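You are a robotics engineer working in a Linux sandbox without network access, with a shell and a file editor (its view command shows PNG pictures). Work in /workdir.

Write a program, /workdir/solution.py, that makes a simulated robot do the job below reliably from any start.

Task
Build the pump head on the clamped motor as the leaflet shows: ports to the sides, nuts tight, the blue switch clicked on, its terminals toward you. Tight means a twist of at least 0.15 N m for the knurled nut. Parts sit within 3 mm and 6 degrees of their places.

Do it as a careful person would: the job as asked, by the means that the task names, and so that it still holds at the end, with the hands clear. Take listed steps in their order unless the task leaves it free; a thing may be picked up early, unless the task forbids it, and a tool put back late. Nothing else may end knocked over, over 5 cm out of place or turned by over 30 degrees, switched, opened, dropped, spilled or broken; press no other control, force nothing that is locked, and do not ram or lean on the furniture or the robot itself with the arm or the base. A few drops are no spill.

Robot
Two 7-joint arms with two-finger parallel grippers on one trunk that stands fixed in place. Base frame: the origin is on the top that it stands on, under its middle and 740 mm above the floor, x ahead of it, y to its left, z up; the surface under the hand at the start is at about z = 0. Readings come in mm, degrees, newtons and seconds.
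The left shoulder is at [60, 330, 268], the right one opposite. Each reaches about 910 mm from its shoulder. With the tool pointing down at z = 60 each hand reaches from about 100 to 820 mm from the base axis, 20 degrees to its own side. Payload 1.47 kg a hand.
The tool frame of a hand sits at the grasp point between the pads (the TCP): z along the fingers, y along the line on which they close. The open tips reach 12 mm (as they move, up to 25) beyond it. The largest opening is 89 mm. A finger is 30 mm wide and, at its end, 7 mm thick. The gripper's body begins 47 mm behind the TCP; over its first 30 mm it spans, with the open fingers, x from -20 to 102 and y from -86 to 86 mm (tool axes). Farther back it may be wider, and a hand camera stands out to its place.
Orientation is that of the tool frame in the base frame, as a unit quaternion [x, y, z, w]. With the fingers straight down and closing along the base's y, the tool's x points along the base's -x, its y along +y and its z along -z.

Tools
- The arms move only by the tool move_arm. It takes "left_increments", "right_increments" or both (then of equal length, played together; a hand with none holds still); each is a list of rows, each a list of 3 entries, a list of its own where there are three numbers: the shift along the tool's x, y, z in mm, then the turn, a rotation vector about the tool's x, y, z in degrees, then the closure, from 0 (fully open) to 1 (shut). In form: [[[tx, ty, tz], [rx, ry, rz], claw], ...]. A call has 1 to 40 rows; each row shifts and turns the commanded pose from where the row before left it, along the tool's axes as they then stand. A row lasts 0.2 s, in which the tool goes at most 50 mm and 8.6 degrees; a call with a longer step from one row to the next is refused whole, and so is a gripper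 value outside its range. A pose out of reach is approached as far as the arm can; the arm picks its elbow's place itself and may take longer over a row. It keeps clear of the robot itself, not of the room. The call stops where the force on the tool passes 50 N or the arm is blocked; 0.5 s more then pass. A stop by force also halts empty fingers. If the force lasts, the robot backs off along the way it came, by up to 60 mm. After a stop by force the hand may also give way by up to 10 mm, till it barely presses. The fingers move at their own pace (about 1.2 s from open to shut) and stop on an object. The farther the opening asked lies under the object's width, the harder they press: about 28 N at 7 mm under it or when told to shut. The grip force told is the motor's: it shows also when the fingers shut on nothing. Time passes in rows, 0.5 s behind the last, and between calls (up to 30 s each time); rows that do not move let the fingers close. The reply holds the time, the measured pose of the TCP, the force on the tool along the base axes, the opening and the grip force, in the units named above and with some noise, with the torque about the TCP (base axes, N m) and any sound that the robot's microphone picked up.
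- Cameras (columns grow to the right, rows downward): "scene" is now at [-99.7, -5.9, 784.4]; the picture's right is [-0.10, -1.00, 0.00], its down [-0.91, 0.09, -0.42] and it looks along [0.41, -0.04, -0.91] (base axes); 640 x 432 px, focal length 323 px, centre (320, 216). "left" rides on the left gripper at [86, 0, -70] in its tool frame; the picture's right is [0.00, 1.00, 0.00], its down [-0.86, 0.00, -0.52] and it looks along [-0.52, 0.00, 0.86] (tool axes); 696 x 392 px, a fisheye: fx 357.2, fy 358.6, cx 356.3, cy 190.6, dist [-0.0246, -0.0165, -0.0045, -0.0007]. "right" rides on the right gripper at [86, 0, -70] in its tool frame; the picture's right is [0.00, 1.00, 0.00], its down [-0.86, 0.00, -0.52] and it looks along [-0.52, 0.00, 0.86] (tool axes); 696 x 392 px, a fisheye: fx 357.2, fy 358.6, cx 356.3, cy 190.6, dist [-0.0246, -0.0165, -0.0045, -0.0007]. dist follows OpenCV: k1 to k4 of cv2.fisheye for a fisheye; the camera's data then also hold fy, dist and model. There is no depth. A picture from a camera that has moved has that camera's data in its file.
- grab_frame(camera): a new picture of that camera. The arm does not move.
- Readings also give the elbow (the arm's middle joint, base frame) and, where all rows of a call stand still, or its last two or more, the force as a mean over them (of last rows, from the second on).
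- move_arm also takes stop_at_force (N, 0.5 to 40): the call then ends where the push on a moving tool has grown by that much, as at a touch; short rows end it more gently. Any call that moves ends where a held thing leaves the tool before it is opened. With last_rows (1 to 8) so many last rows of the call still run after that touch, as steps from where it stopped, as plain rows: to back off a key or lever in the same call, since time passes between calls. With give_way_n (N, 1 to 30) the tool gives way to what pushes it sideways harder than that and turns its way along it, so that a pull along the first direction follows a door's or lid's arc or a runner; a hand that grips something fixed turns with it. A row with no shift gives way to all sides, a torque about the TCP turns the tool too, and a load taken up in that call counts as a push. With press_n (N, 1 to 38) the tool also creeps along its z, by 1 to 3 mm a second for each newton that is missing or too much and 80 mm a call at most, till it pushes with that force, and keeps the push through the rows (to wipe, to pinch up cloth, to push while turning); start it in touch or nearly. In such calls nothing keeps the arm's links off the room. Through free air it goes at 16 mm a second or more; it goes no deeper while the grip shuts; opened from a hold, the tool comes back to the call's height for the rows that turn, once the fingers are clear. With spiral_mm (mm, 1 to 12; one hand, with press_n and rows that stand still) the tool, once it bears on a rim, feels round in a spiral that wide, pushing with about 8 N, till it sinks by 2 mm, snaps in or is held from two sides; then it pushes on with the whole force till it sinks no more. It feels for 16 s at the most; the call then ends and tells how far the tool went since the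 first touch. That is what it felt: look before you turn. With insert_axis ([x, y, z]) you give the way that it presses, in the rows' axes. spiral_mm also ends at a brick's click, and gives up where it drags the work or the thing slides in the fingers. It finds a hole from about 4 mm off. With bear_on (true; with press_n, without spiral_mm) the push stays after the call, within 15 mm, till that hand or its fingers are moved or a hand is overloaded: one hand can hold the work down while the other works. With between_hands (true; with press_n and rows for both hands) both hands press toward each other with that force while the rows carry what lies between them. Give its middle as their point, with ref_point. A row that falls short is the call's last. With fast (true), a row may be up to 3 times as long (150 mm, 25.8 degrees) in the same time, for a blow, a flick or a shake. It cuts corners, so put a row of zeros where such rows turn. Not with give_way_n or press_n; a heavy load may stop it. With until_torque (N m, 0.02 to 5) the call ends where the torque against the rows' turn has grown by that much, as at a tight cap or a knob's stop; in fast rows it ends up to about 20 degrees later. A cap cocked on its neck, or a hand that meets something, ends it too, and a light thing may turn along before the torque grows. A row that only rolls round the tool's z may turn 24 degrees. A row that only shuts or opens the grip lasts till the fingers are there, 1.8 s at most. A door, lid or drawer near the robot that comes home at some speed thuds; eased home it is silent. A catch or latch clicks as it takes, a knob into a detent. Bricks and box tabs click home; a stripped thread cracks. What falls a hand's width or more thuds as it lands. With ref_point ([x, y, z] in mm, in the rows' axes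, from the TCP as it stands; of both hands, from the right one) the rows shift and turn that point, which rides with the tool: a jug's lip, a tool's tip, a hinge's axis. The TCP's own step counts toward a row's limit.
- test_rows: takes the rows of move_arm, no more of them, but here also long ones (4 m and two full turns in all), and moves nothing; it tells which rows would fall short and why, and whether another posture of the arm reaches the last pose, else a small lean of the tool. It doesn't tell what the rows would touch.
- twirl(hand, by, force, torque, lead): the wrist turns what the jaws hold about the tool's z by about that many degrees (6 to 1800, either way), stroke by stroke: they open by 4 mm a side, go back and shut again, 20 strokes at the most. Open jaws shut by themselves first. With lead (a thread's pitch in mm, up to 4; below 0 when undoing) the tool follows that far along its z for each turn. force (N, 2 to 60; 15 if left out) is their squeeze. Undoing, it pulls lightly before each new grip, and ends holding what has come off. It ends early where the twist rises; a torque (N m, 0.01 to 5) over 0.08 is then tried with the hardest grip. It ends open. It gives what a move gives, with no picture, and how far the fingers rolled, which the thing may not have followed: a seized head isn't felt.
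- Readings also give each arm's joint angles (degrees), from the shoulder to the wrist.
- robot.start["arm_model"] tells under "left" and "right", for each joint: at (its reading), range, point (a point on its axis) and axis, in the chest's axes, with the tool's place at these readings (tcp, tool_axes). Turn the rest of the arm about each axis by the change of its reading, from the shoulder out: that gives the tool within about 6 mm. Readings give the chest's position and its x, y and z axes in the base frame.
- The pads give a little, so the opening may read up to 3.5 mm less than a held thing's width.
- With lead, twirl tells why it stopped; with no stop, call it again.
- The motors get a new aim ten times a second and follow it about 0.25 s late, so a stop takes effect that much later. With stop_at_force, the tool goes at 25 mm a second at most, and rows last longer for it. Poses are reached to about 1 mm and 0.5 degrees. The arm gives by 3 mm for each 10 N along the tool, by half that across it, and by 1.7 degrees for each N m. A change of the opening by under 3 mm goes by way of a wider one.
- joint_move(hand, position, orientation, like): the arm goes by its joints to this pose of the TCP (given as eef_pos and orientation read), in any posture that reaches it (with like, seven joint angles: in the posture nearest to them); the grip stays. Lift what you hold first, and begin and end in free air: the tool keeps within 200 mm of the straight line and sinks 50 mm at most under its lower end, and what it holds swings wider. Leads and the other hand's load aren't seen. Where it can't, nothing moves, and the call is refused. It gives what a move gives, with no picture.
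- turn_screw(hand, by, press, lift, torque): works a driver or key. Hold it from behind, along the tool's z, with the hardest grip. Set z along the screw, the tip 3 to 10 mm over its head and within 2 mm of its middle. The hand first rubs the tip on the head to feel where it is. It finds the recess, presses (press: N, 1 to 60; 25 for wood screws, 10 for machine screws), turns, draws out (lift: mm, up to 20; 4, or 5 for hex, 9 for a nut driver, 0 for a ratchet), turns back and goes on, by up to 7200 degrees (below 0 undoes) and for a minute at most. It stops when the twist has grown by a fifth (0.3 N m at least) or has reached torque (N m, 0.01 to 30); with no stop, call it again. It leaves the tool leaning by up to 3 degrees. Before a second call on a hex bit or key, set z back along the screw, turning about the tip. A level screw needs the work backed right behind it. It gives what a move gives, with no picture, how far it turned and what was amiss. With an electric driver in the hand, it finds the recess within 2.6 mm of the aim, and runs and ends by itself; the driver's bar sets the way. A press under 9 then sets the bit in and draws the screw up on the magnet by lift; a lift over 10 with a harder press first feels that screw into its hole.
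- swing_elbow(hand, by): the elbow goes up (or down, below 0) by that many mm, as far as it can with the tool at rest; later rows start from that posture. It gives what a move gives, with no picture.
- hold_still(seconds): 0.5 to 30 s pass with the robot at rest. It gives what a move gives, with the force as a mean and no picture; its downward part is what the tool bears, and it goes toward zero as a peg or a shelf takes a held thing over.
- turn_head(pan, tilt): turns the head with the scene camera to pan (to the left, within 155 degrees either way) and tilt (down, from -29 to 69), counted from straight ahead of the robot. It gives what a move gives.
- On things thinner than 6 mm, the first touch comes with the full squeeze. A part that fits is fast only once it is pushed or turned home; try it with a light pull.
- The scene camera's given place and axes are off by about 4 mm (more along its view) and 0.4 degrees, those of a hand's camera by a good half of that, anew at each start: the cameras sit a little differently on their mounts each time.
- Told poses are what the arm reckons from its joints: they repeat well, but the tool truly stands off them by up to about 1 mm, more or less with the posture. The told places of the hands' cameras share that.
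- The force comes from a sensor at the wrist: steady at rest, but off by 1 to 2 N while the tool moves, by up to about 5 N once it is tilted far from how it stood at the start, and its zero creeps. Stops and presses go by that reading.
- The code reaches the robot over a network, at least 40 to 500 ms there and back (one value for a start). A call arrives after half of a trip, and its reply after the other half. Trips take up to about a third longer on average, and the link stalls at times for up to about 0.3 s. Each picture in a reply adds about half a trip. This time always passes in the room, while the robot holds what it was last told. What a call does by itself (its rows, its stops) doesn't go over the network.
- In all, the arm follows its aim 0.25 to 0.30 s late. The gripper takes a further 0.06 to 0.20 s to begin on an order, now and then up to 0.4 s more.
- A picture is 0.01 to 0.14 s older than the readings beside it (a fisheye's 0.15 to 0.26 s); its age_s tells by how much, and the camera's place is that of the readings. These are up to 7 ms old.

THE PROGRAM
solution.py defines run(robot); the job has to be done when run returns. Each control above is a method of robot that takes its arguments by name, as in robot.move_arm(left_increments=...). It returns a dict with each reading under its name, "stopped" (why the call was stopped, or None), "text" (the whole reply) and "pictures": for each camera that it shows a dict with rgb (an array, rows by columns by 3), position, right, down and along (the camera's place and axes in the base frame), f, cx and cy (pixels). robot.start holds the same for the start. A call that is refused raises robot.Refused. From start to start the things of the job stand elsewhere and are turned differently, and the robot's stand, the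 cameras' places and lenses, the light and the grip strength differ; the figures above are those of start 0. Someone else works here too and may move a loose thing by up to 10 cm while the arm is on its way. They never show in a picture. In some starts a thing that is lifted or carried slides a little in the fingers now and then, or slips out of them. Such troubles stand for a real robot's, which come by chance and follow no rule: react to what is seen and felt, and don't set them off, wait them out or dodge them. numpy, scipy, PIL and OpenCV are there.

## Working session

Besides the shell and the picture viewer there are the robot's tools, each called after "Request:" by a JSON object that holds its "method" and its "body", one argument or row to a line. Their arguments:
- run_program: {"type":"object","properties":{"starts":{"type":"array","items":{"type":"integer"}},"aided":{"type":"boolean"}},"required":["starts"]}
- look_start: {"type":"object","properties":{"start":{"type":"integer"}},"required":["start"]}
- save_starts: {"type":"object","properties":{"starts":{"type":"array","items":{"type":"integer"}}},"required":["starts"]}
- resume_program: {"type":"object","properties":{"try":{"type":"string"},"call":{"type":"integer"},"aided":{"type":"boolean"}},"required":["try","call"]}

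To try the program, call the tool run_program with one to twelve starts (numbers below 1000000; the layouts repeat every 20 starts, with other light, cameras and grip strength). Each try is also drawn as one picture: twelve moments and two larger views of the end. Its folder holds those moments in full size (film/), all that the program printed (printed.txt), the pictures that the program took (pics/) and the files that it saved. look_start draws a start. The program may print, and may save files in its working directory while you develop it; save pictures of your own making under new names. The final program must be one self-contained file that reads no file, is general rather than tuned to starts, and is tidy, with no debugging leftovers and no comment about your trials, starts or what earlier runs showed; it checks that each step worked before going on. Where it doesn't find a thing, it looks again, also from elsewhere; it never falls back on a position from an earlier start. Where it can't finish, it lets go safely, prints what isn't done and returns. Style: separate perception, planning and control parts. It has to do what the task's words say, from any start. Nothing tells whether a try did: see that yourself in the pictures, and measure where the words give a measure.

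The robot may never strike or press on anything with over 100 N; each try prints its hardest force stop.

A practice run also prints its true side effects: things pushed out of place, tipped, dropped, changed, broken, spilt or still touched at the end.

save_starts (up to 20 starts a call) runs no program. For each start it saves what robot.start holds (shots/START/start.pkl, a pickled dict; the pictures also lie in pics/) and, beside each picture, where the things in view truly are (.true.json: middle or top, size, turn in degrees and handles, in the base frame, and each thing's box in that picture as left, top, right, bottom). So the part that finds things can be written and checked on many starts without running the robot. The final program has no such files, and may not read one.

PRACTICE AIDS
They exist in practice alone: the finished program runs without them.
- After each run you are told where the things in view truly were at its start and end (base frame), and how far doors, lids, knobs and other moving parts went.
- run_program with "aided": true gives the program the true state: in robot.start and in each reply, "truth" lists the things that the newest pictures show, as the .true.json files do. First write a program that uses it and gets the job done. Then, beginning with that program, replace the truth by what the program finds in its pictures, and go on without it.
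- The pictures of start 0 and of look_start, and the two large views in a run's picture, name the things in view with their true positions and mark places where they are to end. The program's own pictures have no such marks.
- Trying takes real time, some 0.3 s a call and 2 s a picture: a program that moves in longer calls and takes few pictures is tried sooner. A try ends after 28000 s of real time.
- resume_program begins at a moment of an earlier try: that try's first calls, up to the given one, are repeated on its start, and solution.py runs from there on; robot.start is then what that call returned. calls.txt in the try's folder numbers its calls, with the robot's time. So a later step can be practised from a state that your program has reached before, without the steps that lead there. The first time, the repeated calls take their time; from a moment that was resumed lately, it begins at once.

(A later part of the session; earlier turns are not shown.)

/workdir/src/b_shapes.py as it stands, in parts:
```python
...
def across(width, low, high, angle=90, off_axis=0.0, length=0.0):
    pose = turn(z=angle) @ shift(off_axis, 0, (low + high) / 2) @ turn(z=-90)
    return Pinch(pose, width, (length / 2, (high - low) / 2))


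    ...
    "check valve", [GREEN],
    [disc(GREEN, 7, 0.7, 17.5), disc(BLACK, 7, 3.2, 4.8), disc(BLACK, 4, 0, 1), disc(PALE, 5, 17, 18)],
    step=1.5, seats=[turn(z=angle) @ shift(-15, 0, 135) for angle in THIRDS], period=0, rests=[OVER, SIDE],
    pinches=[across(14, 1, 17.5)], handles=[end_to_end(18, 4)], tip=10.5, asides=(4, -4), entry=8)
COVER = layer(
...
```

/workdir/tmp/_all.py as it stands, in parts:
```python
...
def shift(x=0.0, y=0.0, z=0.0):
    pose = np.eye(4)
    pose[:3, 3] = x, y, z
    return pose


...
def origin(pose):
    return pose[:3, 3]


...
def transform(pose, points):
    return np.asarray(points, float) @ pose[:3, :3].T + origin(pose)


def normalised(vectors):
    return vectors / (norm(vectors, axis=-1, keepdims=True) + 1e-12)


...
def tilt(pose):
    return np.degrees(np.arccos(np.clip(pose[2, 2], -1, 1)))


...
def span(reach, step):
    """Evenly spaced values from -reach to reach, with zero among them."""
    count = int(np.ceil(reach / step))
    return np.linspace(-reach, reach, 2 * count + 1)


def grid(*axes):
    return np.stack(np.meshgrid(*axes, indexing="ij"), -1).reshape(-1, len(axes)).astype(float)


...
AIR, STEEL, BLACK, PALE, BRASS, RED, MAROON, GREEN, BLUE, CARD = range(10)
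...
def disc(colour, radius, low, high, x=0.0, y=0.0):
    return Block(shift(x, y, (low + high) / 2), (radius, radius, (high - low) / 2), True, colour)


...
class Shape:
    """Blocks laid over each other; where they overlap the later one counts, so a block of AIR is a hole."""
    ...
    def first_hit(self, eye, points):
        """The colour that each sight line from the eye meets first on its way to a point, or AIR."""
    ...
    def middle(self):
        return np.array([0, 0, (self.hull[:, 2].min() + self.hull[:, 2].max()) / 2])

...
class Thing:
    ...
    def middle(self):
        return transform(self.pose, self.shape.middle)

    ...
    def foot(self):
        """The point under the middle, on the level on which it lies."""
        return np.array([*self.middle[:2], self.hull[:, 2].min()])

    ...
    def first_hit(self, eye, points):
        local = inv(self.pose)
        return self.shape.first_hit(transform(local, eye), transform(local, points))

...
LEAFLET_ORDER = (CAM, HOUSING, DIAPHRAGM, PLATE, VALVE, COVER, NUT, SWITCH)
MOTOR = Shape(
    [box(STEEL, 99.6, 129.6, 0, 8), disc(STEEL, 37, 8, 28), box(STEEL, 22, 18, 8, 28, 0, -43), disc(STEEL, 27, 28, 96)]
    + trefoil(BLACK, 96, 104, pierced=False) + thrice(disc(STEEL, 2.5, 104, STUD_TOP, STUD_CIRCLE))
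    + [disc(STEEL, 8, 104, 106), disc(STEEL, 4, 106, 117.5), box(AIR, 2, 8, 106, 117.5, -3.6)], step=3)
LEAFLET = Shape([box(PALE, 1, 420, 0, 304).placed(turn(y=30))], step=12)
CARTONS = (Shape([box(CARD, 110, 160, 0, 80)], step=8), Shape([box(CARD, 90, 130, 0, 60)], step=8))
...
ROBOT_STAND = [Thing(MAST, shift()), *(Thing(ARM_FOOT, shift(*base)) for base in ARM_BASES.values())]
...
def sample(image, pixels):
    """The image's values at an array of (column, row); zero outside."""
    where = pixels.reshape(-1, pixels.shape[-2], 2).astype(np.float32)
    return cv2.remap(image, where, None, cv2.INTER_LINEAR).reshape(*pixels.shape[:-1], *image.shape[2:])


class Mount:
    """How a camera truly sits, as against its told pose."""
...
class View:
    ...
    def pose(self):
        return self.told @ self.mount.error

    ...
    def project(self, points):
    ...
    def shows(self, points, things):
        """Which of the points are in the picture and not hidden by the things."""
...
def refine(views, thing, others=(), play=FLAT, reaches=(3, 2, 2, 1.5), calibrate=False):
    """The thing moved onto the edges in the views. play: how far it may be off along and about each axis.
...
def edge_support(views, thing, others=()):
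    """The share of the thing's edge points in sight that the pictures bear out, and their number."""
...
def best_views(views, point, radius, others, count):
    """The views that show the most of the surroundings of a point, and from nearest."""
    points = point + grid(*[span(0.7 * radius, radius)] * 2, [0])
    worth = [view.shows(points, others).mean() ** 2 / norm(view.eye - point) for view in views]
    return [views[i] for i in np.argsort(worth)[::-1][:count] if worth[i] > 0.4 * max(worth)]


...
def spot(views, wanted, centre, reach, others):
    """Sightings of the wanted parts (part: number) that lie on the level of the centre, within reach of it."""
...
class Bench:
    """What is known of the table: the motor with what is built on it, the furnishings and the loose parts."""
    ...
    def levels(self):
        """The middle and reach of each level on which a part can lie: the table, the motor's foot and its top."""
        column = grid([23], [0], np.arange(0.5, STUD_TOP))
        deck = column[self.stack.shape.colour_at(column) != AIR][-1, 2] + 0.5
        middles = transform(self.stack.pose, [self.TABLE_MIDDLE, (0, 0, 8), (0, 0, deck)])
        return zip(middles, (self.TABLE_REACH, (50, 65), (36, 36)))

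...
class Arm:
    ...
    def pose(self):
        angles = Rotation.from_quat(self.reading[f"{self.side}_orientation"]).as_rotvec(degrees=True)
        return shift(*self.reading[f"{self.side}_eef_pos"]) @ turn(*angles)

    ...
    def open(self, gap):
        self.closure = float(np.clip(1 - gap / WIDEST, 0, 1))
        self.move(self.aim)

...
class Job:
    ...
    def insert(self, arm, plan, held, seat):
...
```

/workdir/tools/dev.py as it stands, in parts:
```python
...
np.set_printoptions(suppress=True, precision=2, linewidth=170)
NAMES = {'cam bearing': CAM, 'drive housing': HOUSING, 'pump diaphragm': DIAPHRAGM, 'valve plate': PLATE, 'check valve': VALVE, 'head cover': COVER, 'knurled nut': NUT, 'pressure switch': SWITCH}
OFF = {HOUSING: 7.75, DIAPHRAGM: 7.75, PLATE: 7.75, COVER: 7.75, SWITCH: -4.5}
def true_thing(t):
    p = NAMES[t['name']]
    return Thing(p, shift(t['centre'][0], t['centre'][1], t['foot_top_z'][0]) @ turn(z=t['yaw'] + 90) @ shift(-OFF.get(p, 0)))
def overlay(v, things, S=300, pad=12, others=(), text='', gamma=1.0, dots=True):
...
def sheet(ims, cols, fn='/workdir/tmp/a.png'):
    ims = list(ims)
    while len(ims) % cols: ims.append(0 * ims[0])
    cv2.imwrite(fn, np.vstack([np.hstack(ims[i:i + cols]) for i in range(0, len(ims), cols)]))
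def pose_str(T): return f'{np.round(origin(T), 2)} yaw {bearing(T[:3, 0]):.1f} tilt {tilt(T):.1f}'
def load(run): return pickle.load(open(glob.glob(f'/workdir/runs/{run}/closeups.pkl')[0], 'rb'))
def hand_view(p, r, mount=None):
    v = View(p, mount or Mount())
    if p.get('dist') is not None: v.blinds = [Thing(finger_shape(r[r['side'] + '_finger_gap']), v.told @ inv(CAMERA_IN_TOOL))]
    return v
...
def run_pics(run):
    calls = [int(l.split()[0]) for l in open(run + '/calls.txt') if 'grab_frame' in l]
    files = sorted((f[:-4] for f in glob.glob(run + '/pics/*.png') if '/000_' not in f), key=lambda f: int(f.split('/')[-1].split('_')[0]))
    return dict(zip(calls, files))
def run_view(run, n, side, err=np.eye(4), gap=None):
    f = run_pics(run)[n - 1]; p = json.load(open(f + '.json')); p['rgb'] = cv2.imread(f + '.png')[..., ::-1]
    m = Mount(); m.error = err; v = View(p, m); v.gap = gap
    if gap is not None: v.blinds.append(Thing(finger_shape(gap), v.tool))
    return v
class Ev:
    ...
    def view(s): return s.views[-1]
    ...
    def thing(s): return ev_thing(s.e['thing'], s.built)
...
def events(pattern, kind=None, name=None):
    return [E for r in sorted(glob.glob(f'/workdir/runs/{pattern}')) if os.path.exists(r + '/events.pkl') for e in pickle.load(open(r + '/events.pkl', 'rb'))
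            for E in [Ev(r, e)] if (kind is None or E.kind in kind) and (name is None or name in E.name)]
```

View /workdir/tmp/a.png

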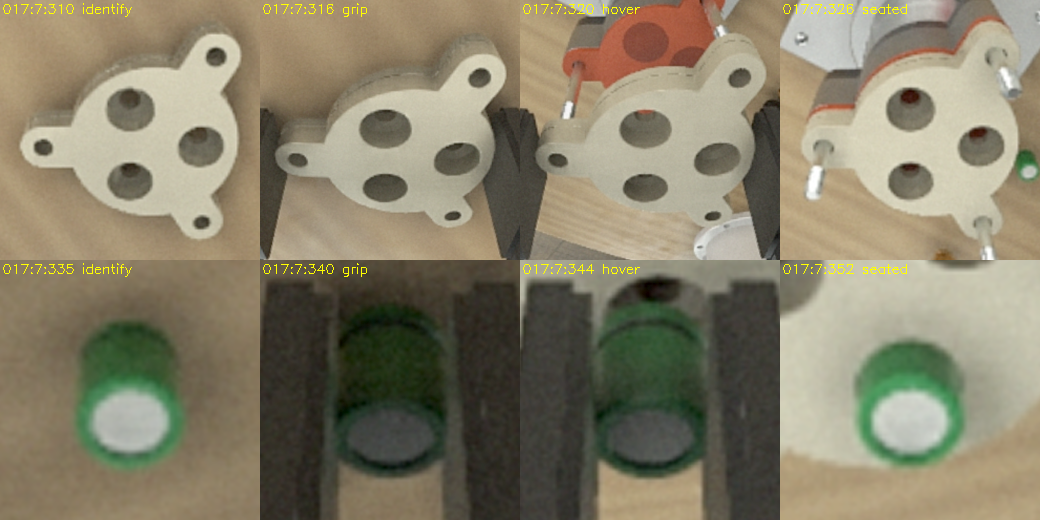

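```bash
cd /workdir && cat > tmp/v.py <<'E'
exec(open('/workdir/tools/dev.py').read())
E=[e for e in events('017*',None,'check valve') if e.stage in('grip','hover')]
V=Shape([disc(GREEN,5.6,0,2),disc(GREEN, 7, 2, 16.5), disc(BLACK, 7, 3.2, 4.6), disc(PALE, 5, 16, 18)],1.5)
ims=[]
for e in E[:4]:
    t=e.truth; T=shift(t['centre'][0],t['centre'][1],t['centre'][2]-9); print(t['centre'],t['foot_top_z'],t.get('size'), origin(inv(e.view.tool)@T), e.view.gap)
    th=refine([e.view],Thing(V,T),e.others,np.array([1,1,.3,0,0,0]))
    print(origin(th.pose)-origin(T), edge_support([e.view],th,e.others))
    ims.append(overlay(e.view,th,S=400,pad=8,text=e.tag+' '+e.stage,gamma=.5,dots=False))
    ims.append(overlay(e.view,th,S=400,pad=8,text=e.tag+' '+e.stage,gamma=.5))
sheet(ims[:4],4)
E
OMP_NUM_THREADS=1 python3 tmp/v.py
```

```text
[257.0, -152.0, 9.0] [0.0, 18.0] [14.0, 14.0, 18.0] [-3.61 -0.11 35.79] 14
[ 0.15 -0.02 -0.05] (np.float64(0.2743013399548523), 95)
[286.0, -49.0, 157.0] [148.0, 166.0] [14.0, 14.0, 18.0] [-4.11  0.12 35.24] 14
[0.11 0.13 0.02] (np.float64(0.2622379499395398), 92)
[338.0, -243.0, 9.0] [0.0, 18.0] [14.0, 14.0, 18.0] [-4.99 -0.16 36.04] 14
[ 0.09  0.17 -0.03] (np.float64(0.3543691789210742), 92)
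[308.0, -62.0, 157.0] [148.0, 166.0] [14.0, 14.0, 18.0] [-4.04 -0.71 35.33] 14
[-0.04  0.25 -0.03] (np.float64(0.30168408542857006), 99)
```

View /workdir/tmp/a.png

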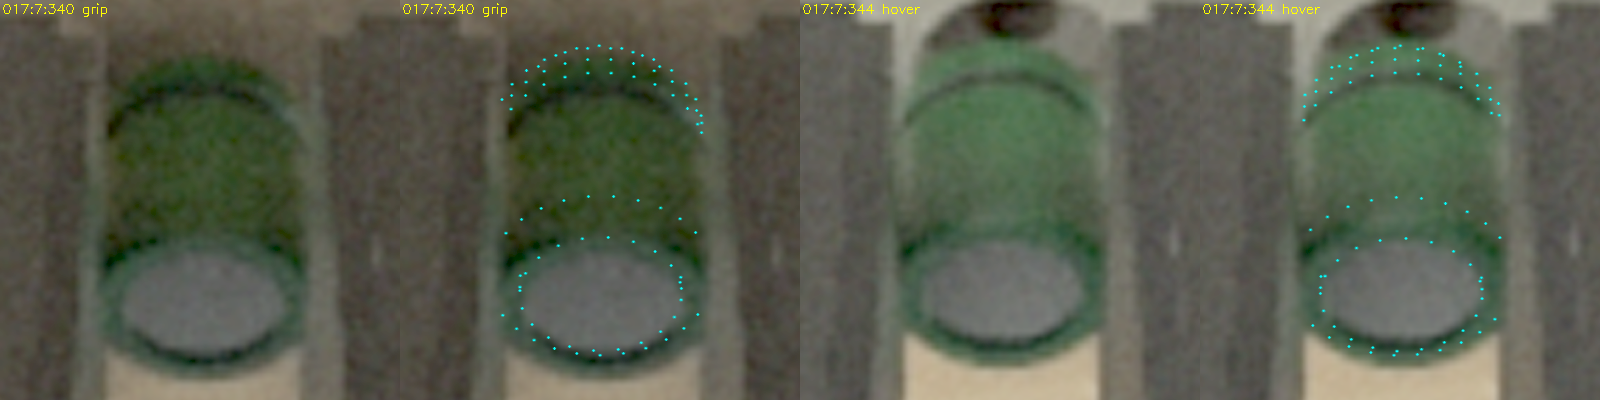

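```bash
cd /workdir && cat > tmp/v.py <<'E'
exec(open('/workdir/tools/dev.py').read())
E=[e for e in events('017*',None,'check valve') if e.truth]
def mk(p):
    return Shape([disc(GREEN, p['r'], p['z0'], p['top']), disc(BLACK, p['r'], p['o0'], p['o1']), disc(PALE, p['ri'], 14, p['zd']), disc(AIR,p['ri'],p['zd'],p['top'])],1.2)
def run(p,show=False):
    V=mk(p); s=0; ims=[]
    for e in E:
        t=e.truth; T=shift(t['centre'][0],t['centre'][1],t['centre'][2]-9)
        th=refine([e.view],Thing(V,T),e.others,np.array([2,2,.3,0,0,0]),reaches=(5,4,3,2,2,1.5))
        sc=edge_support([e.view],th,e.others)[0]; s+=sc
        if show: print(e.stage,origin(th.pose)-origin(T), round(sc,2), origin(inv(e.view.tool)@th.pose)); ims.append(overlay(e.view,th,S=260,pad=8,text=e.tag+' '+e.stage,gamma=.5,others=e.others))
    if show: sheet(ims[:8],4)
    return s/len(E)
p=dict(r=7,z0=0.3,top=18,o0=4,o1=5.5,ri=5.3,zd=16.8)
best=run(p)
for st in (.5,.3,.15):
    for k in p:
        for d in (st,-st):
            while True:
                q=dict(p); q[k]+=d; s=run(q)
                if s>best+.001: best,p=s,q
                else: break
    print(best,{k:round(v,2) for k,v in p.items()})
run(p,True)
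E
OMP_NUM_THREADS=1 python3 tmp/v.py
```

```text
0.6207713345251344 {'r': 7, 'z0': 1.8, 'top': 18, 'o0': 4.5, 'o1': 6.5, 'ri': 4.8, 'zd': 17.3}
0.6207713345251344 {'r': 7, 'z0': 1.8, 'top': 18, 'o0': 4.5, 'o1': 6.5, 'ri': 4.8, 'zd': 17.3}
0.6243437772616488 {'r': 7, 'z0': 1.8, 'top': 17.85, 'o0': 4.5, 'o1': 6.5, 'ri': 4.8, 'zd': 17.3}
identify [ 0.19  0.56 -0.06] 0.66 [ -3.77   1.91 101.19]
grip [-0.65  0.28  0.03] 0.46 [-4.31 -0.02 35.76]
hover [0.42 0.02 0.01] 0.48 [-3.7  -0.01 35.22]
seated [ 0.66  0.04 -0.05] 0.8 [ -3.85  -0.44 100.59]
identify [-0.16 -0.1  -0.06] 0.69 [ -5.12  -1.93 100.88]
grip [0.22 0.13 0.03] 0.57 [-4.99  0.09 36.01]
hover [ 0.35  0.44 -0.04] 0.47 [-4.13 -0.15 35.36]
seated [-0.02 -0.31 -0.04] 0.77 [ -4.13  -0.22 100.96]
identify [ 0.09  0.63 -0.06] 0.69 [-4.8   2.   98.79]
grip [-0.66  0.03  0.03] 0.57 [-4.85  0.13 36.35]
hover [ 0.23 -0.8   0.15] 0.57 [-4.99  0.11 36.47]
seated [ 0.49 -0.26  0.  ] 0.78 [ -4.22  -0.2  101.06]
```

View /workdir/tmp/a.png

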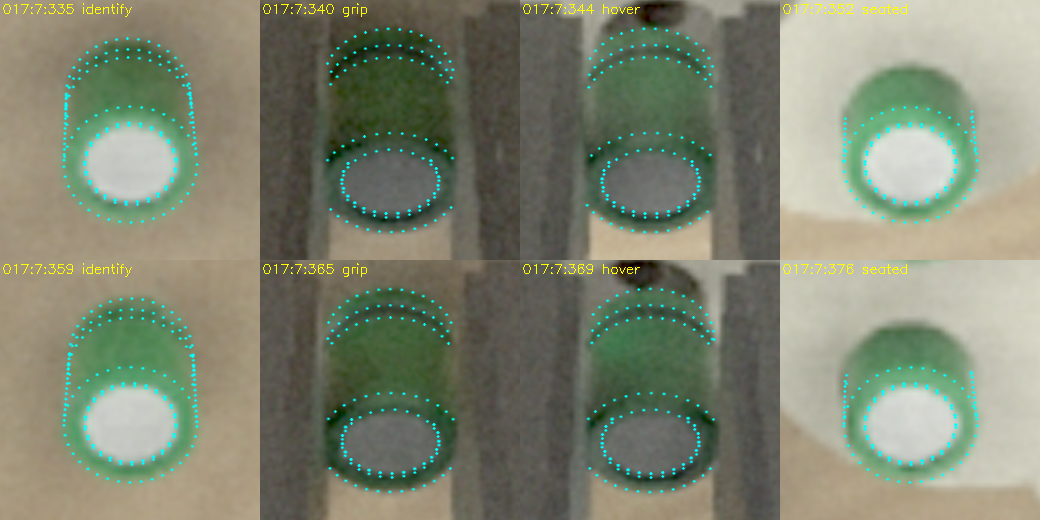

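```bash
cd /workdir && python3 - <<'E'
import re
s=open('src/b_shapes.py').read()
s=s.replace("""    [disc(GREEN, 7, 0.7, 17.5), disc(BLACK, 7, 3.2, 4.8), disc(BLACK, 4, 0, 1), disc(PALE, 5, 17, 18)],
""","""    [disc(GREEN, 5.8, 0, 1.8), disc(BLACK, 4, 0, 1), disc(GREEN, 7, 1.8, 18), disc(BLACK, 7, 4.6, 6.3),
     disc(PALE, 4.9, 16, 17.2), disc(AIR, 4.9, 17.2, 18)],
""").replace("across(14, 1, 17.5)","across(14, 1.8, 18)")
open('src/b_shapes.py','w').write(s)
E
for r in 0 3 10; do echo == $r; grep -v "      \. " runs/017_start$r/log.txt | grep -E "found|identify|MISHAP|PLAN" | awk '$1>100' | cut -c1-175 | head -32; done
```

```text
== 0
 103  201.4 PLAN cam bearing [104.3 -21.3   6. ] tilt 180 left REGRASP w 30 [364. -83.  30.   5.  -0.  30.] > [277.  15.  27.  85.  -0. -60.]
 108  214.5  identify cam bearing [104.3 -21.3   0. ] -> [101.6 -18.4   0. ] yaw -127.4 tilt 0.0 e 0.62 c 0.56 | TRUE [-0.6  0.4  0. ] yaw -127.0 tilt 0 z [0.0, 12.0]
 112  224.7 PLAN cam bearing [101.6 -18.4   6. ] tilt 0 right REGRASP w 30 [ 306.   81.   28. -149.   -0.    5.] > [382. -21.  28. -79.  -0.   5.]
 117  235.9  identify cam bearing [101.6 -18.4   0. ] -> [102.3 -19.    0. ] yaw -126.8 tilt 0.0 e 0.78 c 0.61 | TRUE [-1.3  1.   0. ] yaw -127.0 tilt 0 z [0.0, 12.0]
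 123  246.3 MISHAP the fingers missed it
 128  257.8 PLAN cam bearing [102.3 -19.    6. ] tilt 0 left REGRASP w 30 [361. -83.  28.  16.  -0.   5.] > [282.  22.  28.  78.  -0.   5.]
 131  266.7  identify cam bearing [102.3 -19.    0. ] -> [102.1 -17.9   0. ] yaw -126.7 tilt 0.0 e 0.80 c 0.66 | TRUE [-1.1 -0.1  0. ] yaw -127.0 tilt 0 z [0.0, 12.0]
 137  276.9 MISHAP the fingers missed it
 140  290.1 PLAN None
 140  290.1 MISHAP the cam bearing can't be reached
 147  303.8  found cam bearing [101.3 -18.7   0. ] yaw -128.8 tilt 0.0 | TRUE [-0.3  0.7  0. ] yaw -127.0 tilt 0 z [0.0, 12.0]
 151  314.6 PLAN cam bearing [101.3 -18.7   6. ] tilt 0 right REGRASP w 30 [ 305.   82.   28. -150.   -0.    5.] > [382. -21.  28. -79.  -0.   5.]
 154  322.7  identify cam bearing [101.3 -18.7   0. ] -> [102.3 -19.1   0. ] yaw -127.5 tilt 0.0 e 0.78 c 0.61 | TRUE [-1.3  1.1  0. ] yaw -127.0 tilt 0 z [0.0, 12.0]
 160  332.7 MISHAP the fingers missed it
 165  344.3 PLAN cam bearing [102.3 -19.1   6. ] tilt 0 left REGRASP w 30 [361. -83.  28.  15.  -0.   5.] > [282.  22.  28.  78.  -0.   5.]
 170  356.1  identify cam bearing [102.3 -19.1   0. ] -> [102.  -17.9   0. ] yaw -126.6 tilt 0.0 e 0.78 c 0.66 | TRUE [-1.  -0.1  0. ] yaw -127.0 tilt 0 z [0.0, 12.0]
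 176  366.5 MISHAP the fingers missed it
 179  379.8 PLAN None
 179  379.8 MISHAP the cam bearing can't be reached
 186  395.3  found cam bearing [239.7 -34.5  23.1] yaw -1.4 tilt 90.0 | TRUE [-144.7   16.6  -17.1] yaw -127.0 tilt 0 z [0.0, 12.0]
 188  395.3 PLAN cam bearing [245.7 -34.6  23.1] tilt 90 right REGRASP w 30 [357.  56.  39. -57.  -0.  25.] > [378. -22.  26.  82.  -0. -65.]
 193  409.8  identify cam bearing [245.7 -34.6   8. ] -> [235.  -39.2  23.1] yaw -86.8 tilt 90.0 e 0.45 c 0.31 | TRUE [-134.3   27.2  -17.1] yaw -127.0 tilt 0 z [0.0, 12.0]
 195  409.8 PLAN cam bearing [235.3 -45.2  23.1] tilt 90 right REGRASP w 12 [344.  56.  38. -53.  -0.  15.] > [383. -22.  30. -78.  -0.  15.]
 200  419.6  identify cam bearing [235.3 -45.2   8. ] -> None
 200  419.6  found cam bearing [-121.6 -634.6   15.1] yaw 139.1 tilt 90.0 | TRUE [227.2 612.7  -9.1] yaw -127.0 tilt 0 z [0.0, 12.0]
 202  419.6 PLAN cam bearing [-126.2 -630.7   15.1] tilt 90 right REGRASP w 30 [ 351. -124.   31.  -97.   -0.   25.] > [278. -47.  26. -83.  -0. -65.]
 208  441.2  identify cam bearing [-126.2 -630.7    0. ] -> None
 208  441.2  found cam bearing [ 672.4 -579.4   15.1] yaw 87.7 tilt 90.0 | TRUE [-571.6  555.4   -9.1] yaw -127.0 tilt 0 z [0.0, 12.0]
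 210  441.2 PLAN cam bearing [ 672.6 -573.4   15.1] tilt 90 right REGRASP w 30 [663. -22.  37. -70.  -0.   5.] > [382. -21.  37. -79.  -0.   5.]
 211  452.0 MISHAP stopped in row 37 (right hand): the force on the tool passed its limit at 50 N (the readings are from after the stop); the commanded pose is now the measure
 214  455.8 PLAN cam bearing [ 672.6 -573.4   15.1] tilt 90 right REGRASP w 30 [663. -22.  37. -70.  -0.   5.] > [382. -21.  37. -79.  -0.   5.]
 215  458.3 MISHAP stopped in row 4 (right hand): the force on the tool passed its limit at 56 N (the readings are from after the stop); the commanded pose is now the measured
== 3
 103  213.0 PLAN cam bearing [187.3 308.1   6. ] tilt 0 left REGRASP w 30 [126. -11.  31.  40.  -0.  20.] > [279.   9.  31.  81.  -0.  20.]
 108  222.1  identify cam bearing [187.3 308.1   0. ] -> [185.9 307.9   0. ] yaw -94.5 tilt 0.0 e 0.67 c 0.52 | TRUE [-0.9  0.1  0. ] yaw -89.0 tilt 0 z [0.0, 12.0]
 120  245.4  found cam bearing [335.5 376.7   0. ] yaw -18.4 tilt 0.0 | TRUE [-0.5  0.3  0. ] yaw -23.0 tilt 0 z [0.0, 12.0]
 122  245.4 PLAN cam bearing [335.5 376.7   6. ] tilt 0 left mount w 30 [273.   9.  28.  33.  -0.  -0.] > [456. -59. 134. 119.  -0.  -0.]
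 125  254.7  identify cam bearing [335.5 376.7   0. ] -> [335.3 376.8   0. ] yaw -19.3 tilt 0.0 e 0.76 c 0.75 | TRUE [-0.3  0.2  0. ] yaw -23.0 tilt 0 z [0.0, 12.0]
 160  324.2  found cam bearing [291.4 -83.3 119.1] yaw 151.7 tilt 90.0 | TRUE [13.9 28.4 -7.1] yaw -4.0 tilt 0 z [106.0, 118.0]
 162  324.2 PLAN cam bearing [286.1 -80.4 119.1] tilt 90 left REGRASP w 30 [450. -63. 132.  34.  -0. -60.] > [283.  13.  31.  77.  -0.  30.]
 167  341.6  identify cam bearing [286.1 -80.4 104. ] -> None
 167  341.6  found cam bearing [309.3 -52.6 119.1] yaw 86.8 tilt 90.0 | TRUE [-9.6 -5.4 -7.1] yaw -4.0 tilt 0 z [106.0, 118.0]
 167  341.6 PLAN None
 167  341.6 MISHAP the cam bearing can't be reached
 174  367.7  found cam bearing [320.3 -46.6 119.1] yaw -32.9 tilt 90.0 | TRUE [-25.4  -2.2  -7.1] yaw -4.0 tilt 0 z [106.0, 118.0]
 176  367.7 PLAN cam bearing [325.4 -49.8 119.1] tilt 90 right REGRASP w 30 [389.  44. 135. -77.  -0.  25.] > [278.  -3.  26.  83.  -0. -65.]
 181  386.0  identify cam bearing [325.4 -49.8 104. ] -> None
 181  386.0  found cam bearing [325.4 595.8  15.1] yaw 9.2 tilt 90.0 | TRUE [ -31.3 -648.7   96.9] yaw -4.0 tilt 0 z [106.0, 118.0]
 185  399.0 PLAN cam bearing [331.3 596.7  15.1] tilt 90 left REGRASP w 30 [394.  43.  31. -34.  -0.  25.] > [328.  13.  26. -83.  -0. -65.]
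 188  404.9  identify cam bearing [331.3 596.7   0. ] -> None
 188  404.9  found cam bearing [-29.9  56.4  15.1] yaw -41.1 tilt 90.0 | TRUE [ 325.4 -104.5   96.9] yaw -4.0 tilt 0 z [106.0, 118.0]
 188  404.9 PLAN None
 188  404.9 MISHAP the cam bearing can't be reached
 197  428.8  found cam bearing [302.9 -53.1 116. ] yaw 152.6 tilt 180.0 | TRUE [-2.9  1.1  2. ] yaw -4.0 tilt 0 z [106.0, 118.0]
 201  443.1 PLAN cam bearing [302.9 -53.1 110. ] tilt 180 left REGRASP w 30 [454. -59. 134. -89.  -0.  30.] > [277.  15.  27. -85.  -0. -60.]
 204  452.9  identify cam bearing [302.9 -53.1 104. ] -> [293.1 -58.  119.1] yaw -61.6 tilt 90.0 e 0.68 c 0.32 | TRUE [ 4.  11.3 -7.1] yaw -4.0 tilt 0 z [106.0, 118.0]
 208  463.3 PLAN cam bearing [296.  -63.3 119.1] tilt 90 right REGRASP w 30 [361.  51. 141.  68.  -0.   5.] > [283.   3.  37.  77.  -0.   5.]
 213  475.0  identify cam bearing [296.  -63.3 104. ] -> [301.4 -53.9 104. ] yaw 14.8 tilt 0.0 e 0.62 c 0.34 | TRUE [-1.4  1.9  2. ] yaw -4.0 tilt 0 z [106.0, 118.0]
 215  475.0 PLAN cam bearing [301.4 -53.9 110. ] tilt 0 right REGRASP w 30 [356.  48. 131.  27.  -0.  -0.] > [278.  -2.  27.  82.  -0.  -0.]
 218  481.6  identify cam bearing [301.4 -53.9 104. ] -> None
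 218  481.6  found cam bearing [296.1   2.4  23.1] yaw 90.3 tilt 90.0 | TRUE [  3.9 -60.4  88.9] yaw -4.0 tilt 0 z [106.0, 118.0]
 222  494.3 PLAN cam bearing [296.1   8.4  23.1] tilt 90 left REGRASP w 30 [386. -52.  39. 143.  -0.  25.] > [278.   7.  26.  83.  -0. -65.]
 225  502.1  identify cam bearing [296.1   8.4   8. ] -> None
 225  502.1  found cam bearing [318.7 -31.7 119.1] yaw 10.8 tilt 90.0 | TRUE [-24.6 -21.4  -7.1] yaw -4.0 tilt 0 z [106.0, 118.0]
 229  517.7 PLAN cam bearing [324.6 -30.6 119.1] tilt 90 right REGRASP w 12 [ 402.   49.  135. -128.   -0.   15.] > [279.   1.  31. -81.  -0.  15.]
== 10
 102  201.6  identify cam bearing [483.4 100.1   0. ] -> [481.6  99.9   0. ] yaw -103.6 tilt 0.0 e 0.75 c 0.68 | TRUE [0.4 1.1 0. ] yaw -63.0 tilt 0 z [0.0, 12.0]
 104  201.6 PLAN cam bearing [481.6  99.9   6. ] tilt 0 right mount w 30 [602.  46.  28. -90.  -0.  -0.] > [291.  36. 134.  24.  -0.  -0.]
 107  207.4  identify cam bearing [481.6  99.9   0. ] -> [481.8  99.9   0. ] yaw -65.5 tilt 0.0 e 0.80 c 0.56 | TRUE [0.2 1.1 0. ] yaw -63.0 tilt 0 z [0.0, 12.0]
 109  207.4 PLAN cam bearing [481.8  99.9   6. ] tilt 0 right mount w 30 [597.  46.  28. -52.  -0.  -0.] > [291.  36. 134.  24.  -0.  -0.]
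 112  212.9  identify cam bearing [481.8  99.9   0. ] -> [482.   99.8   0. ] yaw -66.8 tilt 0.0 e 0.76 c 0.69 | TRUE [0.  1.2 0. ] yaw -63.0 tilt 0 z [0.0, 12.0]
 149  285.4  found cam bearing [ 299.4 -154.2  116. ] yaw 135.8 tilt 180.0 | TRUE [0.6 2.2 2. ] yaw -3.0 tilt 0 z [106.0, 118.0]
 153  297.3 PLAN cam bearing [ 299.4 -154.2  110. ] tilt 180 right REGRASP w 30 [285.  34. 131.  42.  -0. -65.] > [284.  -6.  31.  76.  -0.  25.]
 158  308.3  identify cam bearing [ 299.4 -154.2  104. ] -> [ 299.9 -152.5  116. ] yaw 136.2 tilt 180.0 e 0.52 c 0.23 | TRUE [0.1 0.5 2. ] yaw -3.0 tilt 0 z [106.0, 118.0]
 170  331.6  found cam bearing [ 688.1 -801.2   15.1] yaw 29.6 tilt 90.0 | TRUE [-358.3  419.3   -0.1] yaw 70.0 tilt 90 z [-4.0, 33.0]
 172  331.6 PLAN cam bearing [ 693.3 -798.3   15.1] tilt 90 right REGRASP w 12 [785. -36.  31. 156.  -0.  25.] > [331. -19.  31.  79.  -0.  25.]
 177  345.1  identify cam bearing [ 693.3 -798.3    0. ] -> None
 191  373.5  found cam bearing [ 693.4 -601.9   15.1] yaw 103.6 tilt 90.0 | TRUE [-357.   217.    -0.1] yaw 70.0 tilt 90 z [-4.0, 33.0]
 193  373.5 PLAN cam bearing [ 692.  -596.    15.1] tilt 90 right REGRASP w 30 [686. -23.  38. -54.  -0.  -0.] > [330. -20.  38. -80.  -0.  -0.]
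 198  387.4  identify cam bearing [ 692. -596.    0.] -> None
 204  401.6  found cam bearing [ 333.3 -386.2   15.1] yaw 70.0 tilt 90.0 | TRUE [-0.4  1.5 -0.1] yaw 70.0 tilt 90 z [-4.0, 33.0]
 206  401.6 PLAN cam bearing [ 335.4 -380.5   15.1] tilt 90 right REGRASP w 30 [283.  -7.  31.  77.  -0.  25.] > [278. -13.  26.  83.  -0. -65.]
 211  415.5  identify cam bearing [ 335.4 -380.5    0. ] -> [ 332.8 -385.3   15.1] yaw 70.5 tilt 90.0 e 0.37 c 0.67 | TRUE [ 0.2  0.6 -0.1] yaw 70.0 tilt 90 z [-4.0, 33.0]
 223  437.3  found cam bearing [ 332.5 -381.6    0. ] yaw -3.8 tilt 0.0 | TRUE [0.5 1.6 0. ] yaw -5.0 tilt 0 z [0.0, 12.0]
 225  437.3 PLAN cam bearing [ 332.5 -381.6    6. ] tilt 0 right mount w 30 [274. -12.  28.  68.  -0.  -0.] > [291.  36. 134.  24.  -0.  -0.]
 228  445.8  identify cam bearing [ 332.5 -381.6    0. ] -> [ 332.5 -381.5    0. ] yaw -2.1 tilt 0.0 e 0.61 c 0.77 | TRUE [0.5 1.5 0. ] yaw -5.0 tilt 0 z [0.0, 12.0]
 265  519.1  found cam bearing [ 297.7 -155.8  116. ] yaw 140.2 tilt 180.0 | TRUE [2.3 3.8 2. ] yaw -5.0 tilt 0 z [106.0, 118.0]
 267  519.1 PLAN cam bearing [ 297.7 -155.8  110. ] tilt 180 left REGRASP w 30 [542. -62. 132. -97.  -0. -60.] > [434. -33.  31. -77.  -0.  30.]
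 272  541.3  identify cam bearing [ 297.7 -155.8  104. ] -> [ 299.4 -152.4  116. ] yaw 120.1 tilt 180.0 e 0.75 c 0.24 | TRUE [0.6 0.4 2. ] yaw -5.0 tilt 0 z [106.0, 118.0]
 276  555.0 PLAN cam bearing [ 299.4 -152.4  110. ] tilt 180 right REGRASP w 30 [300.  40. 131. -99.  -0. -65.] > [284. -14.  31. -76.  -0.  25.]
 281  566.6  identify cam bearing [ 299.4 -152.4  104. ] -> [ 299.3 -153.2  104. ] yaw -15.8 tilt 0.0 e 0.53 c 0.36 | TRUE [0.7 1.2 2. ] yaw -5.0 tilt 0 z [106.0, 118.0]
 283  566.6 PLAN cam bearing [ 299.3 -153.2  110. ] tilt 0 right REGRASP w 30 [306.  34. 132. -50.  -0.   5.] > [283. -13.  28. -77.  -0.   5.]
 286  575.3  identify cam bearing [ 299.3 -153.2  104. ] -> None
 286  575.3  found cam bearing [ 325.5 -129.   119.1] yaw -117.6 tilt 90.0 | TRUE [-22.7 -17.7  -7.1] yaw -5.0 tilt 0 z [106.0, 118.0]
 288  575.3 PLAN cam bearing [ 322.7 -134.3  119.1] tilt 90 right REGRASP w 30 [342.  38. 140.  25.  -0.  10.] > [283.  -7.  36.  77.  -0.  10.]
 291  589.7  identify cam bearing [ 322.7 -134.3  104. ] -> None
 291  589.7  found cam bearing [ 339.  -184.8   23.1] yaw -1.3 tilt 90.0 | TRUE [-44.9  32.9  88.9] yaw -5.0 tilt 0 z [106.0, 118.0]
 293  589.7 PLAN cam bearing [ 344.9 -184.9   23.1] tilt 90 right REGRASP w 30 [334.  26.  39. -27.  -0.  25.] > [278. -13.  26.  83.  -0. -65.]
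```

```bash
cd /workdir && cat tools/t_spot.py | cut -c1-260; cat > tmp/v.py <<'E'
exec(open('/workdir/tools/dev.py').read())
E=events('017*',('identify',))
print(len(E))
for t in E[3].e['truth']: print({k:v for k,v in t.items() if k not in('box','boxes')})
E
python3 tmp/v.py | cut -c1-260; ls runs/017_start10/pics | wc -l
```

```text
import sys; sys.path.insert(0,'/workdir/tools')
from dev import *
import collections
from multiprocessing import Pool
res=pickle.load(open('tmp/fix.pkl','rb'))
def one(a):
    f,tag=a; o=pickle.load(open(f,'rb')); mt={'left':Mount(),'right':Mount()}
    V=[hand_view(p,r,mt[r['side']]) for t,p,r in o if t==tag]
    if not V: return '',[],[]
    M,L,C=res[f]; M=Thing(MOTOR,M); M=Thing(MOTOR,shift(*(np.round(origin(M.pose)/50)*50)))
    for k in mt: refine([v for v in V if v.mount is mt[k]],M,play=[.5,.5,0,0,0,.2],reaches=(6,4,3,2,2),calibrate=True)
    others=[M,Thing(LEAFLET,L),*ROBOT_STAND]+[Thing(s,c) for s,c in zip(CARTONS,C) if c is not None]
    truth={}
    for t,p,r in o:
        if t==tag:
            for x in r['truth']:
                if x['name'] in NAMES: truth[x['name'],round(x['centre'][0]/12),round(x['centre'][1]/12)]=x
    t0=time.time(); W={p:len(p.seats) for p in LEAFLET_ORDER}; S=spot(V,W,transform(M.pose,[70,0,0]),(405,640),others); K=sort_out(S,W); S=[s for s in S if s.thing in K]; out=f'{f[14:17]} {tag} {time.time()-t0:.0f}s'; st=[]; ims=[]
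    for x in truth.values():
        m=[s for s in S if s.thing.shape is NAMES[x['name']] and norm(s.thing.middle[:2]-x['centre'][:2])<14]
        if not m: out+=f"\n   MISSED {x['name']} {x['centre']} {x['tilt']}"; T=true_thing(x); v=(best_views(V,T.middle,10,others,1) or V)[0]; ims.append(overlay(v,T,S=160,dots=False,text='miss')); continue
        s=m[0]; S.remove(s); P=s.thing.shape; e=dy=0
        if x['tilt']==0: T=true_thing(x); e=norm(T.middle-s.thing.middle); dy=wrap(bearing(s.thing.pose[:3,0])-x['yaw']-90,P.period) if P.period else 0
        bad=abs(tilt(s.thing.pose)-x['tilt'])>30 or e>3 or abs(dy)>(25 if P is CAM else 4)
        if bad: out+=f"\n   OFF {x['name']} {x['centre']} tilt {x['tilt']}/{tilt(s.thing.pose):.0f} e {e:.1f} dy {dy:.0f} {s.edges:.2f} {s.colours:.2f}"; ims.append(overlay(best_views(V,s.thing.middle,10,others,1)[0],s.thing,S=160,pad=5,text='off'))
        else: st.append((P.name,s.edges,s.colours,s.score))
    for s in S: out+=f'\n   FALSE {s.thing.shape.name} {s.thing.middle.round()} {s.edges:.2f} {s.colours:.2f}'; ims.append(overlay(best_views(V,s.thing.middle,10,others,1)[0],s.thing,S=160,text='false'))
    return out,st,ims
if __name__=='__main__':
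    A=collections.defaultdict(list); I=[]
    for out,st,ims in Pool(2).imap(one,[(f,t) for f in res for t in sys.argv[1:]]):
        if out: print(out,flush=True)
        I+=ims
        for n,*x in st: A[n].append(x)
    for n in A: print(n,*np.percentile(A[n],[0,20,50],axis=0).T)
    if I: sheet(I[:24],8)
94
{'name': 'cam bearing', 'centre': [101.0, -18.0, 6.0], 'size': [30.0, 30.0, 12.0], 'yaw': 143.0, 'tilt': 0, 'foot_top_z': [0.0, 12.0]}
{'name': 'drive housing', 'centre': [204.0, 135.0, 12.0], 'size': [75.0, 70.0, 24.0], 'yaw': -158.0, 'tilt': 0, 'foot_top_z': [0.0, 24.0]}
{'name': 'pump diaphragm', 'centre': [173.0, 268.0, 6.0], 'size': [75.0, 70.0, 12.0], 'yaw': -128.0, 'tilt': 0, 'foot_top_z': [0.0, 12.0]}
{'name': 'valve plate', 'centre': [310.0, 276.0, 6.0], 'size': [75.0, 70.0, 12.0], 'yaw': 47.0, 'tilt': 0, 'foot_top_z': [0.0, 12.0]}
{'name': 'check valve', 'centre': [302.0, -425.0, 9.0], 'size': [14.0, 14.0, 18.0], 'yaw': 67.0, 'tilt': 0, 'foot_top_z': [0.0, 18.0]}
{'name': 'check valve', 'centre': [225.0, -105.0, 9.0], 'size': [14.0, 14.0, 18.0], 'yaw': 86.0, 'tilt': 0, 'foot_top_z': [0.0, 18.0]}
{'name': 'check valve', 'centre': [317.0, -191.0, 9.0], 'size': [14.0, 14.0, 18.0], 'yaw': -58.0, 'tilt': 0, 'foot_top_z': [0.0, 18.0]}
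{'name': 'head cover', 'centre': [200.0, -203.0, 12.0], 'size': [96.0, 70.0, 24.0], 'yaw': -49.0, 'tilt': 0, 'foot_top_z': [0.0, 24.0]}
{'name': 'knurled nut', 'centre': [397.0, -333.0, 11.0], 'size': [20.0, 20.0, 21.0], 'yaw': -174.0, 'tilt': 0, 'foot_top_z': [0.0, 21.0]}
{'name': 'knurled nut', 'centre': [428.0, -249.0, 11.0], 'size': [20.0, 20.0, 21.0], 'yaw': -178.0, 'tilt': 0, 'foot_top_z': [0.0, 21.0]}
{'name': 'pressure switch', 'centre': [332.0, 74.0, 13.0], 'size': [34.0, 35.0, 26.0], 'yaw': 25.0, 'tilt': 0, 'foot_top_z': [0.0, 26.0]}
{'name': 'diaphragms carton', 'centre': [590.0, 480.0, 40.0], 'size': [160.0, 110.0, 80.0], 'yaw': -87.0, 'tilt': 0, 'foot_top_z': [0.0, 80.0]}
{'name': 'leaflet', 'centre': [512.0, 3.0, 133.0], 'size': [420.0, 193.0, 265.0], 'yaw': -98.0, 'tilt': 0, 'foot_top_z': [0.0, 265.0]}
218
```

```bash
cd /workdir && cat > tools/t_fp.py <<'E'
import sys; sys.path.insert(0,'/workdir/tools')
import dev
from dev import *
from multiprocessing import Pool
def feats(views, thing, others):
    radius, expected, tones = thing.shape.radius, [], []
    for view in views:
        ahead = normalised(thing.middle - view.eye); sideways = normalised(np.cross(ahead, view.pose[:3, 1]))
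        offsets = grid(*[span(1.6 * radius, radius / 11)] * 2); offsets=offsets[norm(offsets, axis=1) < 1.6 * radius]
        points = thing.middle + offsets @ [sideways, np.cross(ahead, sideways)]
        k=view.shows(points - radius * normalised(points - view.eye), others); points = points[k]
        if len(points):
            expected.append(np.column_stack([thing.first_hit(view.eye, points + radius * normalised(points - view.eye)),norm(offsets[k],axis=1)/radius])); tones.append(sample(view.tones, view.project(points)))
    return np.concatenate(expected).astype(np.float32),np.concatenate(tones)
def rec(s,views,others,label,tag):
    t=s.thing; vs=best_views(views,t.middle,t.shape.radius,others,2)
    if not vs: return None
    return dict(name=t.shape.name,tilt=round(tilt(t.pose)),pos=t.middle,z=round(t.foot[2]),e=s.edges,n=s.edge_count,c=s.colours,label=label,tag=tag,dist=norm(vs[0].eye-t.middle),nv=len(vs),f=feats(vs,t,others),vis=vs[0].shows(t.hull,others).mean(),im=overlay(vs[0],t,S=120,pad=6,dots=False,text=t.shape.name[:5]+f' {tilt(t.pose):.0f}'))
def one(a):
    run,n=a; E=[e for e in events(run,('identify',))]; e=min(E,key=lambda e:abs(e.n-n)); R=e.run
    side=run_pics(R)[n-1].split('_')[-1]; err=next(v[2] for x in events(run) for v in x.e['views'] if v[1]==side and x.kind=='calib')
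    v=run_view(R,n,side,err,next((v[3] for x in events(run) for v in x.e['views'] if v[0]==n),88))
    if v.gap<40 or origin(v.tool)[2]<70: return []
    others=e.others; st=others[0]; b=Bench(st,[]); out=[]
    truth=[t for x in events(run) if abs(x.n-n)<9 for t in x.e['truth'] or [] if t['name'] in NAMES]
    for p in LEAFLET_ORDER:
        for lv in b.levels():
            for s in spot([v],{p:1},*lv,others):
                d=min([norm(s.thing.middle-t['centre']) for t in truth if NAMES[t['name']] is p],default=99)
                near=min([norm(s.thing.middle-t['centre']) for t in truth if NAMES[t['name']] is e.thing.shape],default=99)
                out.append(rec(s,[v],others,1 if d<10 else 2 if near<s.thing.shape.radius+e.thing.shape.radius else 0,f'{run}:{n}'))
    return [o for o in out if o]
def two(a):
    f,tag=a; o=pickle.load(open(f,'rb')); mt={'left':Mount(),'right':Mount()}
    V=[hand_view(p,r,mt[r['side']]) for t,p,r in o if t==tag]
    if not V: return []
    M,L,C=res[f]; M=Thing(MOTOR,shift(*(np.round(origin(M)/50)*50)))
    for k in mt: refine([v for v in V if v.mount is mt[k]],M,play=[.5,.5,0,0,0,.2],reaches=(6,4,3,2,2),calibrate=True)
    others=[M,Thing(LEAFLET,L),*ROBOT_STAND]+[Thing(s,c) for s,c in zip(CARTONS,C) if c is not None]
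    truth=[x for t,p,r in o if t==tag for x in r['truth'] if x['name'] in NAMES]
    W={p:len(p.seats) for p in LEAFLET_ORDER}; out=[]
    for VV in [V]+([[v] for v in V] if tag=='survey2' else []):
      for s in spot(VV,W,transform(M.pose,[70,0,0]),(405,640),others):
        d=min([norm(s.thing.middle[:2]-t['centre'][:2]) for t in truth if NAMES[t['name']] is s.thing.shape],default=99)
        near=min(norm(s.thing.middle[:2]-t['centre'][:2])-NAMES[t['name']].radius for t in truth)
        out.append(rec(s,VV,others,1 if d<12 else 2 if near<s.thing.shape.radius else 0,f[5:17]+tag))
    return [o for o in out if o]
res=pickle.load(open('tmp/fix.pkl','rb'))
if __name__=='__main__':
    jobs=[(r,n+1) for r in('017_start0','017_start3','017_start10') for n in list(run_pics('/workdir/runs/'+r))[28::2]]
    print(len(jobs)); P=Pool(2)
    A=sum(P.map(one,jobs,1),[])+sum(P.map(two,[(f,t) for f in res for t in('survey','survey2')],1),[])
    pickle.dump(A,open('tmp/fp.pkl','wb')); print(len(A))
E
time OMP_NUM_THREADS=1 timeout 570 python3 tools/t_fp.py
```

```text
66
real	9m30.017s
user	0m0.487s
sys	0m0.065s
```

```bash
cd /workdir && pkill -f t_fp.py; (OMP_NUM_THREADS=1 nohup python3 tools/t_fp.py > tmp/fp.log 2>&1 &) ; sed -n '/^ 11[7-9] /,/^ 13[5-7] /p' runs/017_start0/log.txt | cut -c1-220
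```

```text
 117  235.9  identify cam bearing [101.6 -18.4   0. ] -> [102.3 -19.    0. ] yaw -126.8 tilt 0.0 e 0.78 c 0.61 | TRUE [-1.3  1.   0. ] yaw -127.0 tilt 0 z [0.0, 12.0]
 118  238.4       . move_arm 3 r [107.7, -31.8, 62.3] F [0.0, 0.0, 0.7] gap 44.3 q [ 20 -32  69 162  55  40 107] 
 119  239.7       . move_arm 2 r [107.6, -30.5, 62.4] F [0.3, 0.0, 1.0] gap 44.3 q [ 20 -32  69 162  55  40 107] 
 119  239.7  settle [ 0.2  0.5 -0.6] [ 0.3 -0.2  0.1]
 120  242.1       . move_arm 12 6 r [106.8, -29.1, 45.7] F [-0.7, 0.0, 0.8] gap 44.3 q [ 17 -27  74 162  56  34 107]  stopped in row 8 (right hand): the force on the tool changed by as much as was asked
 121  243.2       . move_arm 1 r [106.3, -29.2, 47.1] F [-1.1, -0.5, 0.6] gap 44.1 q [ 16 -28  74 162  56  35 107] 
 122  244.3       . move_arm 1 r [106.3, -29.1, 47.2] F [-1.5, -0.5, 0.6] gap 44.1 q [ 16 -28  74 162  56  35 107] 
 123  246.3       . move_arm 5 r [109.1, -34.4, 112.6] F [0.0, 0.3, 0.6] gap 44.3 q [ 26 -43  56 160  49  54 110] 
 123  246.3 MISHAP the fingers missed it
 124  250.2       . hold_still 3 l [332.3, 429.5, 320.5] F [0.2, -0.4, -0.1] gap 44.1 q [-14 -38  -4 134  -3  83   3] 
 125  256.7       . move_arm 25 r [332.7, -429.3, 320.0] F [0.6, 0.1, 0.8] gap 44.3 q [-11 -38  -6 134  -4  83   4] 
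 126  257.8       . joint_move r [332.8, -429.1, 319.9] F [0.4, 0.2, 0.7] gap 44.3 q [-11 -38  -6 134  -4  83   4] 
 128  257.8 PLAN cam bearing [102.3 -19.    6. ] tilt 0 left REGRASP w 30 [361. -83.  28.  16.  -0.   5.] > [282.  22.  28.  78.  -0.   5.]
 129  265.6       . move_arm 29 l [107.3, -32.3, 91.6] F [0.3, -0.3, -0.2] gap 44.1 q [ 37  -4  45 144   6  44  11] 
 130  266.7       . move_arm 1 l [107.5, -32.2, 91.7] F [0.1, -0.4, 0.1] gap 44.1 q [ 37  -4  45 144   6  44  11] 
 131  266.7  identify cam bearing [102.3 -19.    0. ] -> [102.1 -17.9   0. ] yaw -126.7 tilt 0.0 e 0.80 c 0.66 | TRUE [-1.1 -0.1  0. ] yaw -127.0 tilt 0 z [0.0, 12.0]
 132  269.3       . move_arm 4 l [106.7, -29.1, 61.2] F [0.2, -0.5, -0.1] gap 44.1 q [ 37   2  45 146   0  38  15] 
 133  270.6       . move_arm 2 l [107.4, -30.2, 63.4] F [-0.1, -0.3, -0.1] gap 44.1 q [ 36   1  45 146   2  38  14] 
 133  270.6  settle [ 0.1 -0.3  0.4] [-0.2  0.3 -0.1]
 134  272.9       . move_arm 12 6 l [106.0, -27.6, 47.6] F [-0.7, -0.4, 0.1] gap 44.1 q [ 37   4  45 147  -3  35  18]  stopped in row 7 (left hand): the force on the tool changed by as much as was asked
 135  274.0       . move_arm 1 l [106.4, -28.9, 49.6] F [-0.6, -0.6, -0.8] gap 44.1 q [ 37   4  45 147  -3  35  17] 
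```

```bash
cd /workdir && sed -n '/^ 462 /,/^ 466 /p' runs/017_start7/log.txt | cut -c1-520; grep -l twirl exp/*.py; grep -h -i -A1 "twirl" runs/013_start3/printed.txt | cut -c1-420 | head -30
```

```text
 462  794.9       . move_arm 2 r [333.7, -48.6, 209.6] F [-0.5, -0.4, -0.7] gap 19.6 q [  36  -14    9  134    1   59 -105] 
 462  794.9  settle [ 0.3 -0.4  0.1] [ 0.1 -0.1 -0.1]
 463  796.5       . move_arm 6 5 r [333.9, -49.2, 203.2] F [-0.5, -1.2, -0.9] gap 19.6 q [  36  -13    9  135    1   58 -105]  stopped in row 5 (right hand): the force on the tool changed by as much as was asked
 464  803.2       . move_arm 10 8 2 r [333.6, -50.2, 200.8] F [-0.2, -0.1, -0.1] gap 19.6 q [  36  -14    9  136    2   57 -106]  the right tool went since the first touch: [-0.3, -0.5, -0.5] stopped in row 10 (right hand): it sank and bears again, or is held from two sides
 464  803.2  lower True left 3.8
 465  867.0       . twirl 1800 15 0.25 0.8 r [334.7, -50.7, 200.7] F [-0.9, -0.1, -0.2] gap 29.6 q [-30 -38  66 134  38  69 175]  fingers rolled: 1210.0 strokes: 7
 466  868.3       . move_arm 6 r [334.2, -50.6, 200.4] F [-0.7, -0.1, -0.5] gap 29.6 q [-50 -76  66 130  64  98 176]  right hand out of reach, approached as far as the arm can: row 3 (row 3: the arm would meet the robot's body; short by 0.0 mm and 5.0 degrees)
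exp/e9.py
twirl t 501.2 pos [334.8, -49.4, 201.0] err [ 0.1 -0.5 -2.8] [ -1.45  -0.18 159.8 ] F [-0.1, 0.0, 0.1] T [-0.01, -0.02, 0.0] gap 29.6 g 0.0 q [12.7, -15.5, 31.5, 135.4, 8.6, 57.9, 149.0]
['stops so far: 2, the hardest at 56 N', 'fingers rolled: 1100.0', 'strokes: 7'] None ['chest position', 'chest axes', 'head pan, tilt', 'stops so far', 'fingers rolled', 'strokes', 'truth', 'pictures']
--
twirl t 561.5 pos [334.8, -50.1, 197.6] err [ 0.  -0.7 -3.4] [  0.76   0.34 -40.09] F [-0.1, 0.0, 0.1] T [-0.01, -0.02, 0.0] gap 29.6 g 0.1 q [-18.2, -26.0, 58.6, 134.8, 25.0, 61.6, 175.7]
['stops so far: 2, the hardest at 56 N', 'fingers rolled: 940.0', 'strokes: 6'] None ['chest position', 'chest axes', 'head pan, tilt', 'stops so far', 'fingers rolled', 'strokes', 'truth', 'pictures']
--
twirl t 598.4 pos [334.6, -49.4, 196.4] err [-0.2  0.7 -1.2] [-1.300e-01 -1.000e-02  8.603e+01] F [-0.2, 0.1, 0.0] T [-0.01, -0.03, 0.0] gap 29.6 g 0.1 q [2.2, -17.0, 40.9, 135.6, 13.3, 57.9, 99.2]
['stops so far: 2, the hardest at 56 N', 'fingers rolled: 274.0', 'strokes: 4', 'stopped: the twist at the wrist rose to the torque asked for'] the twist at the wrist rose to the torque asked for ['chest position', 'chest axes', 'head pan, tilt', 'stops so far', 'fingers rolled', 'strokes', 'truth', 'pictures']
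```

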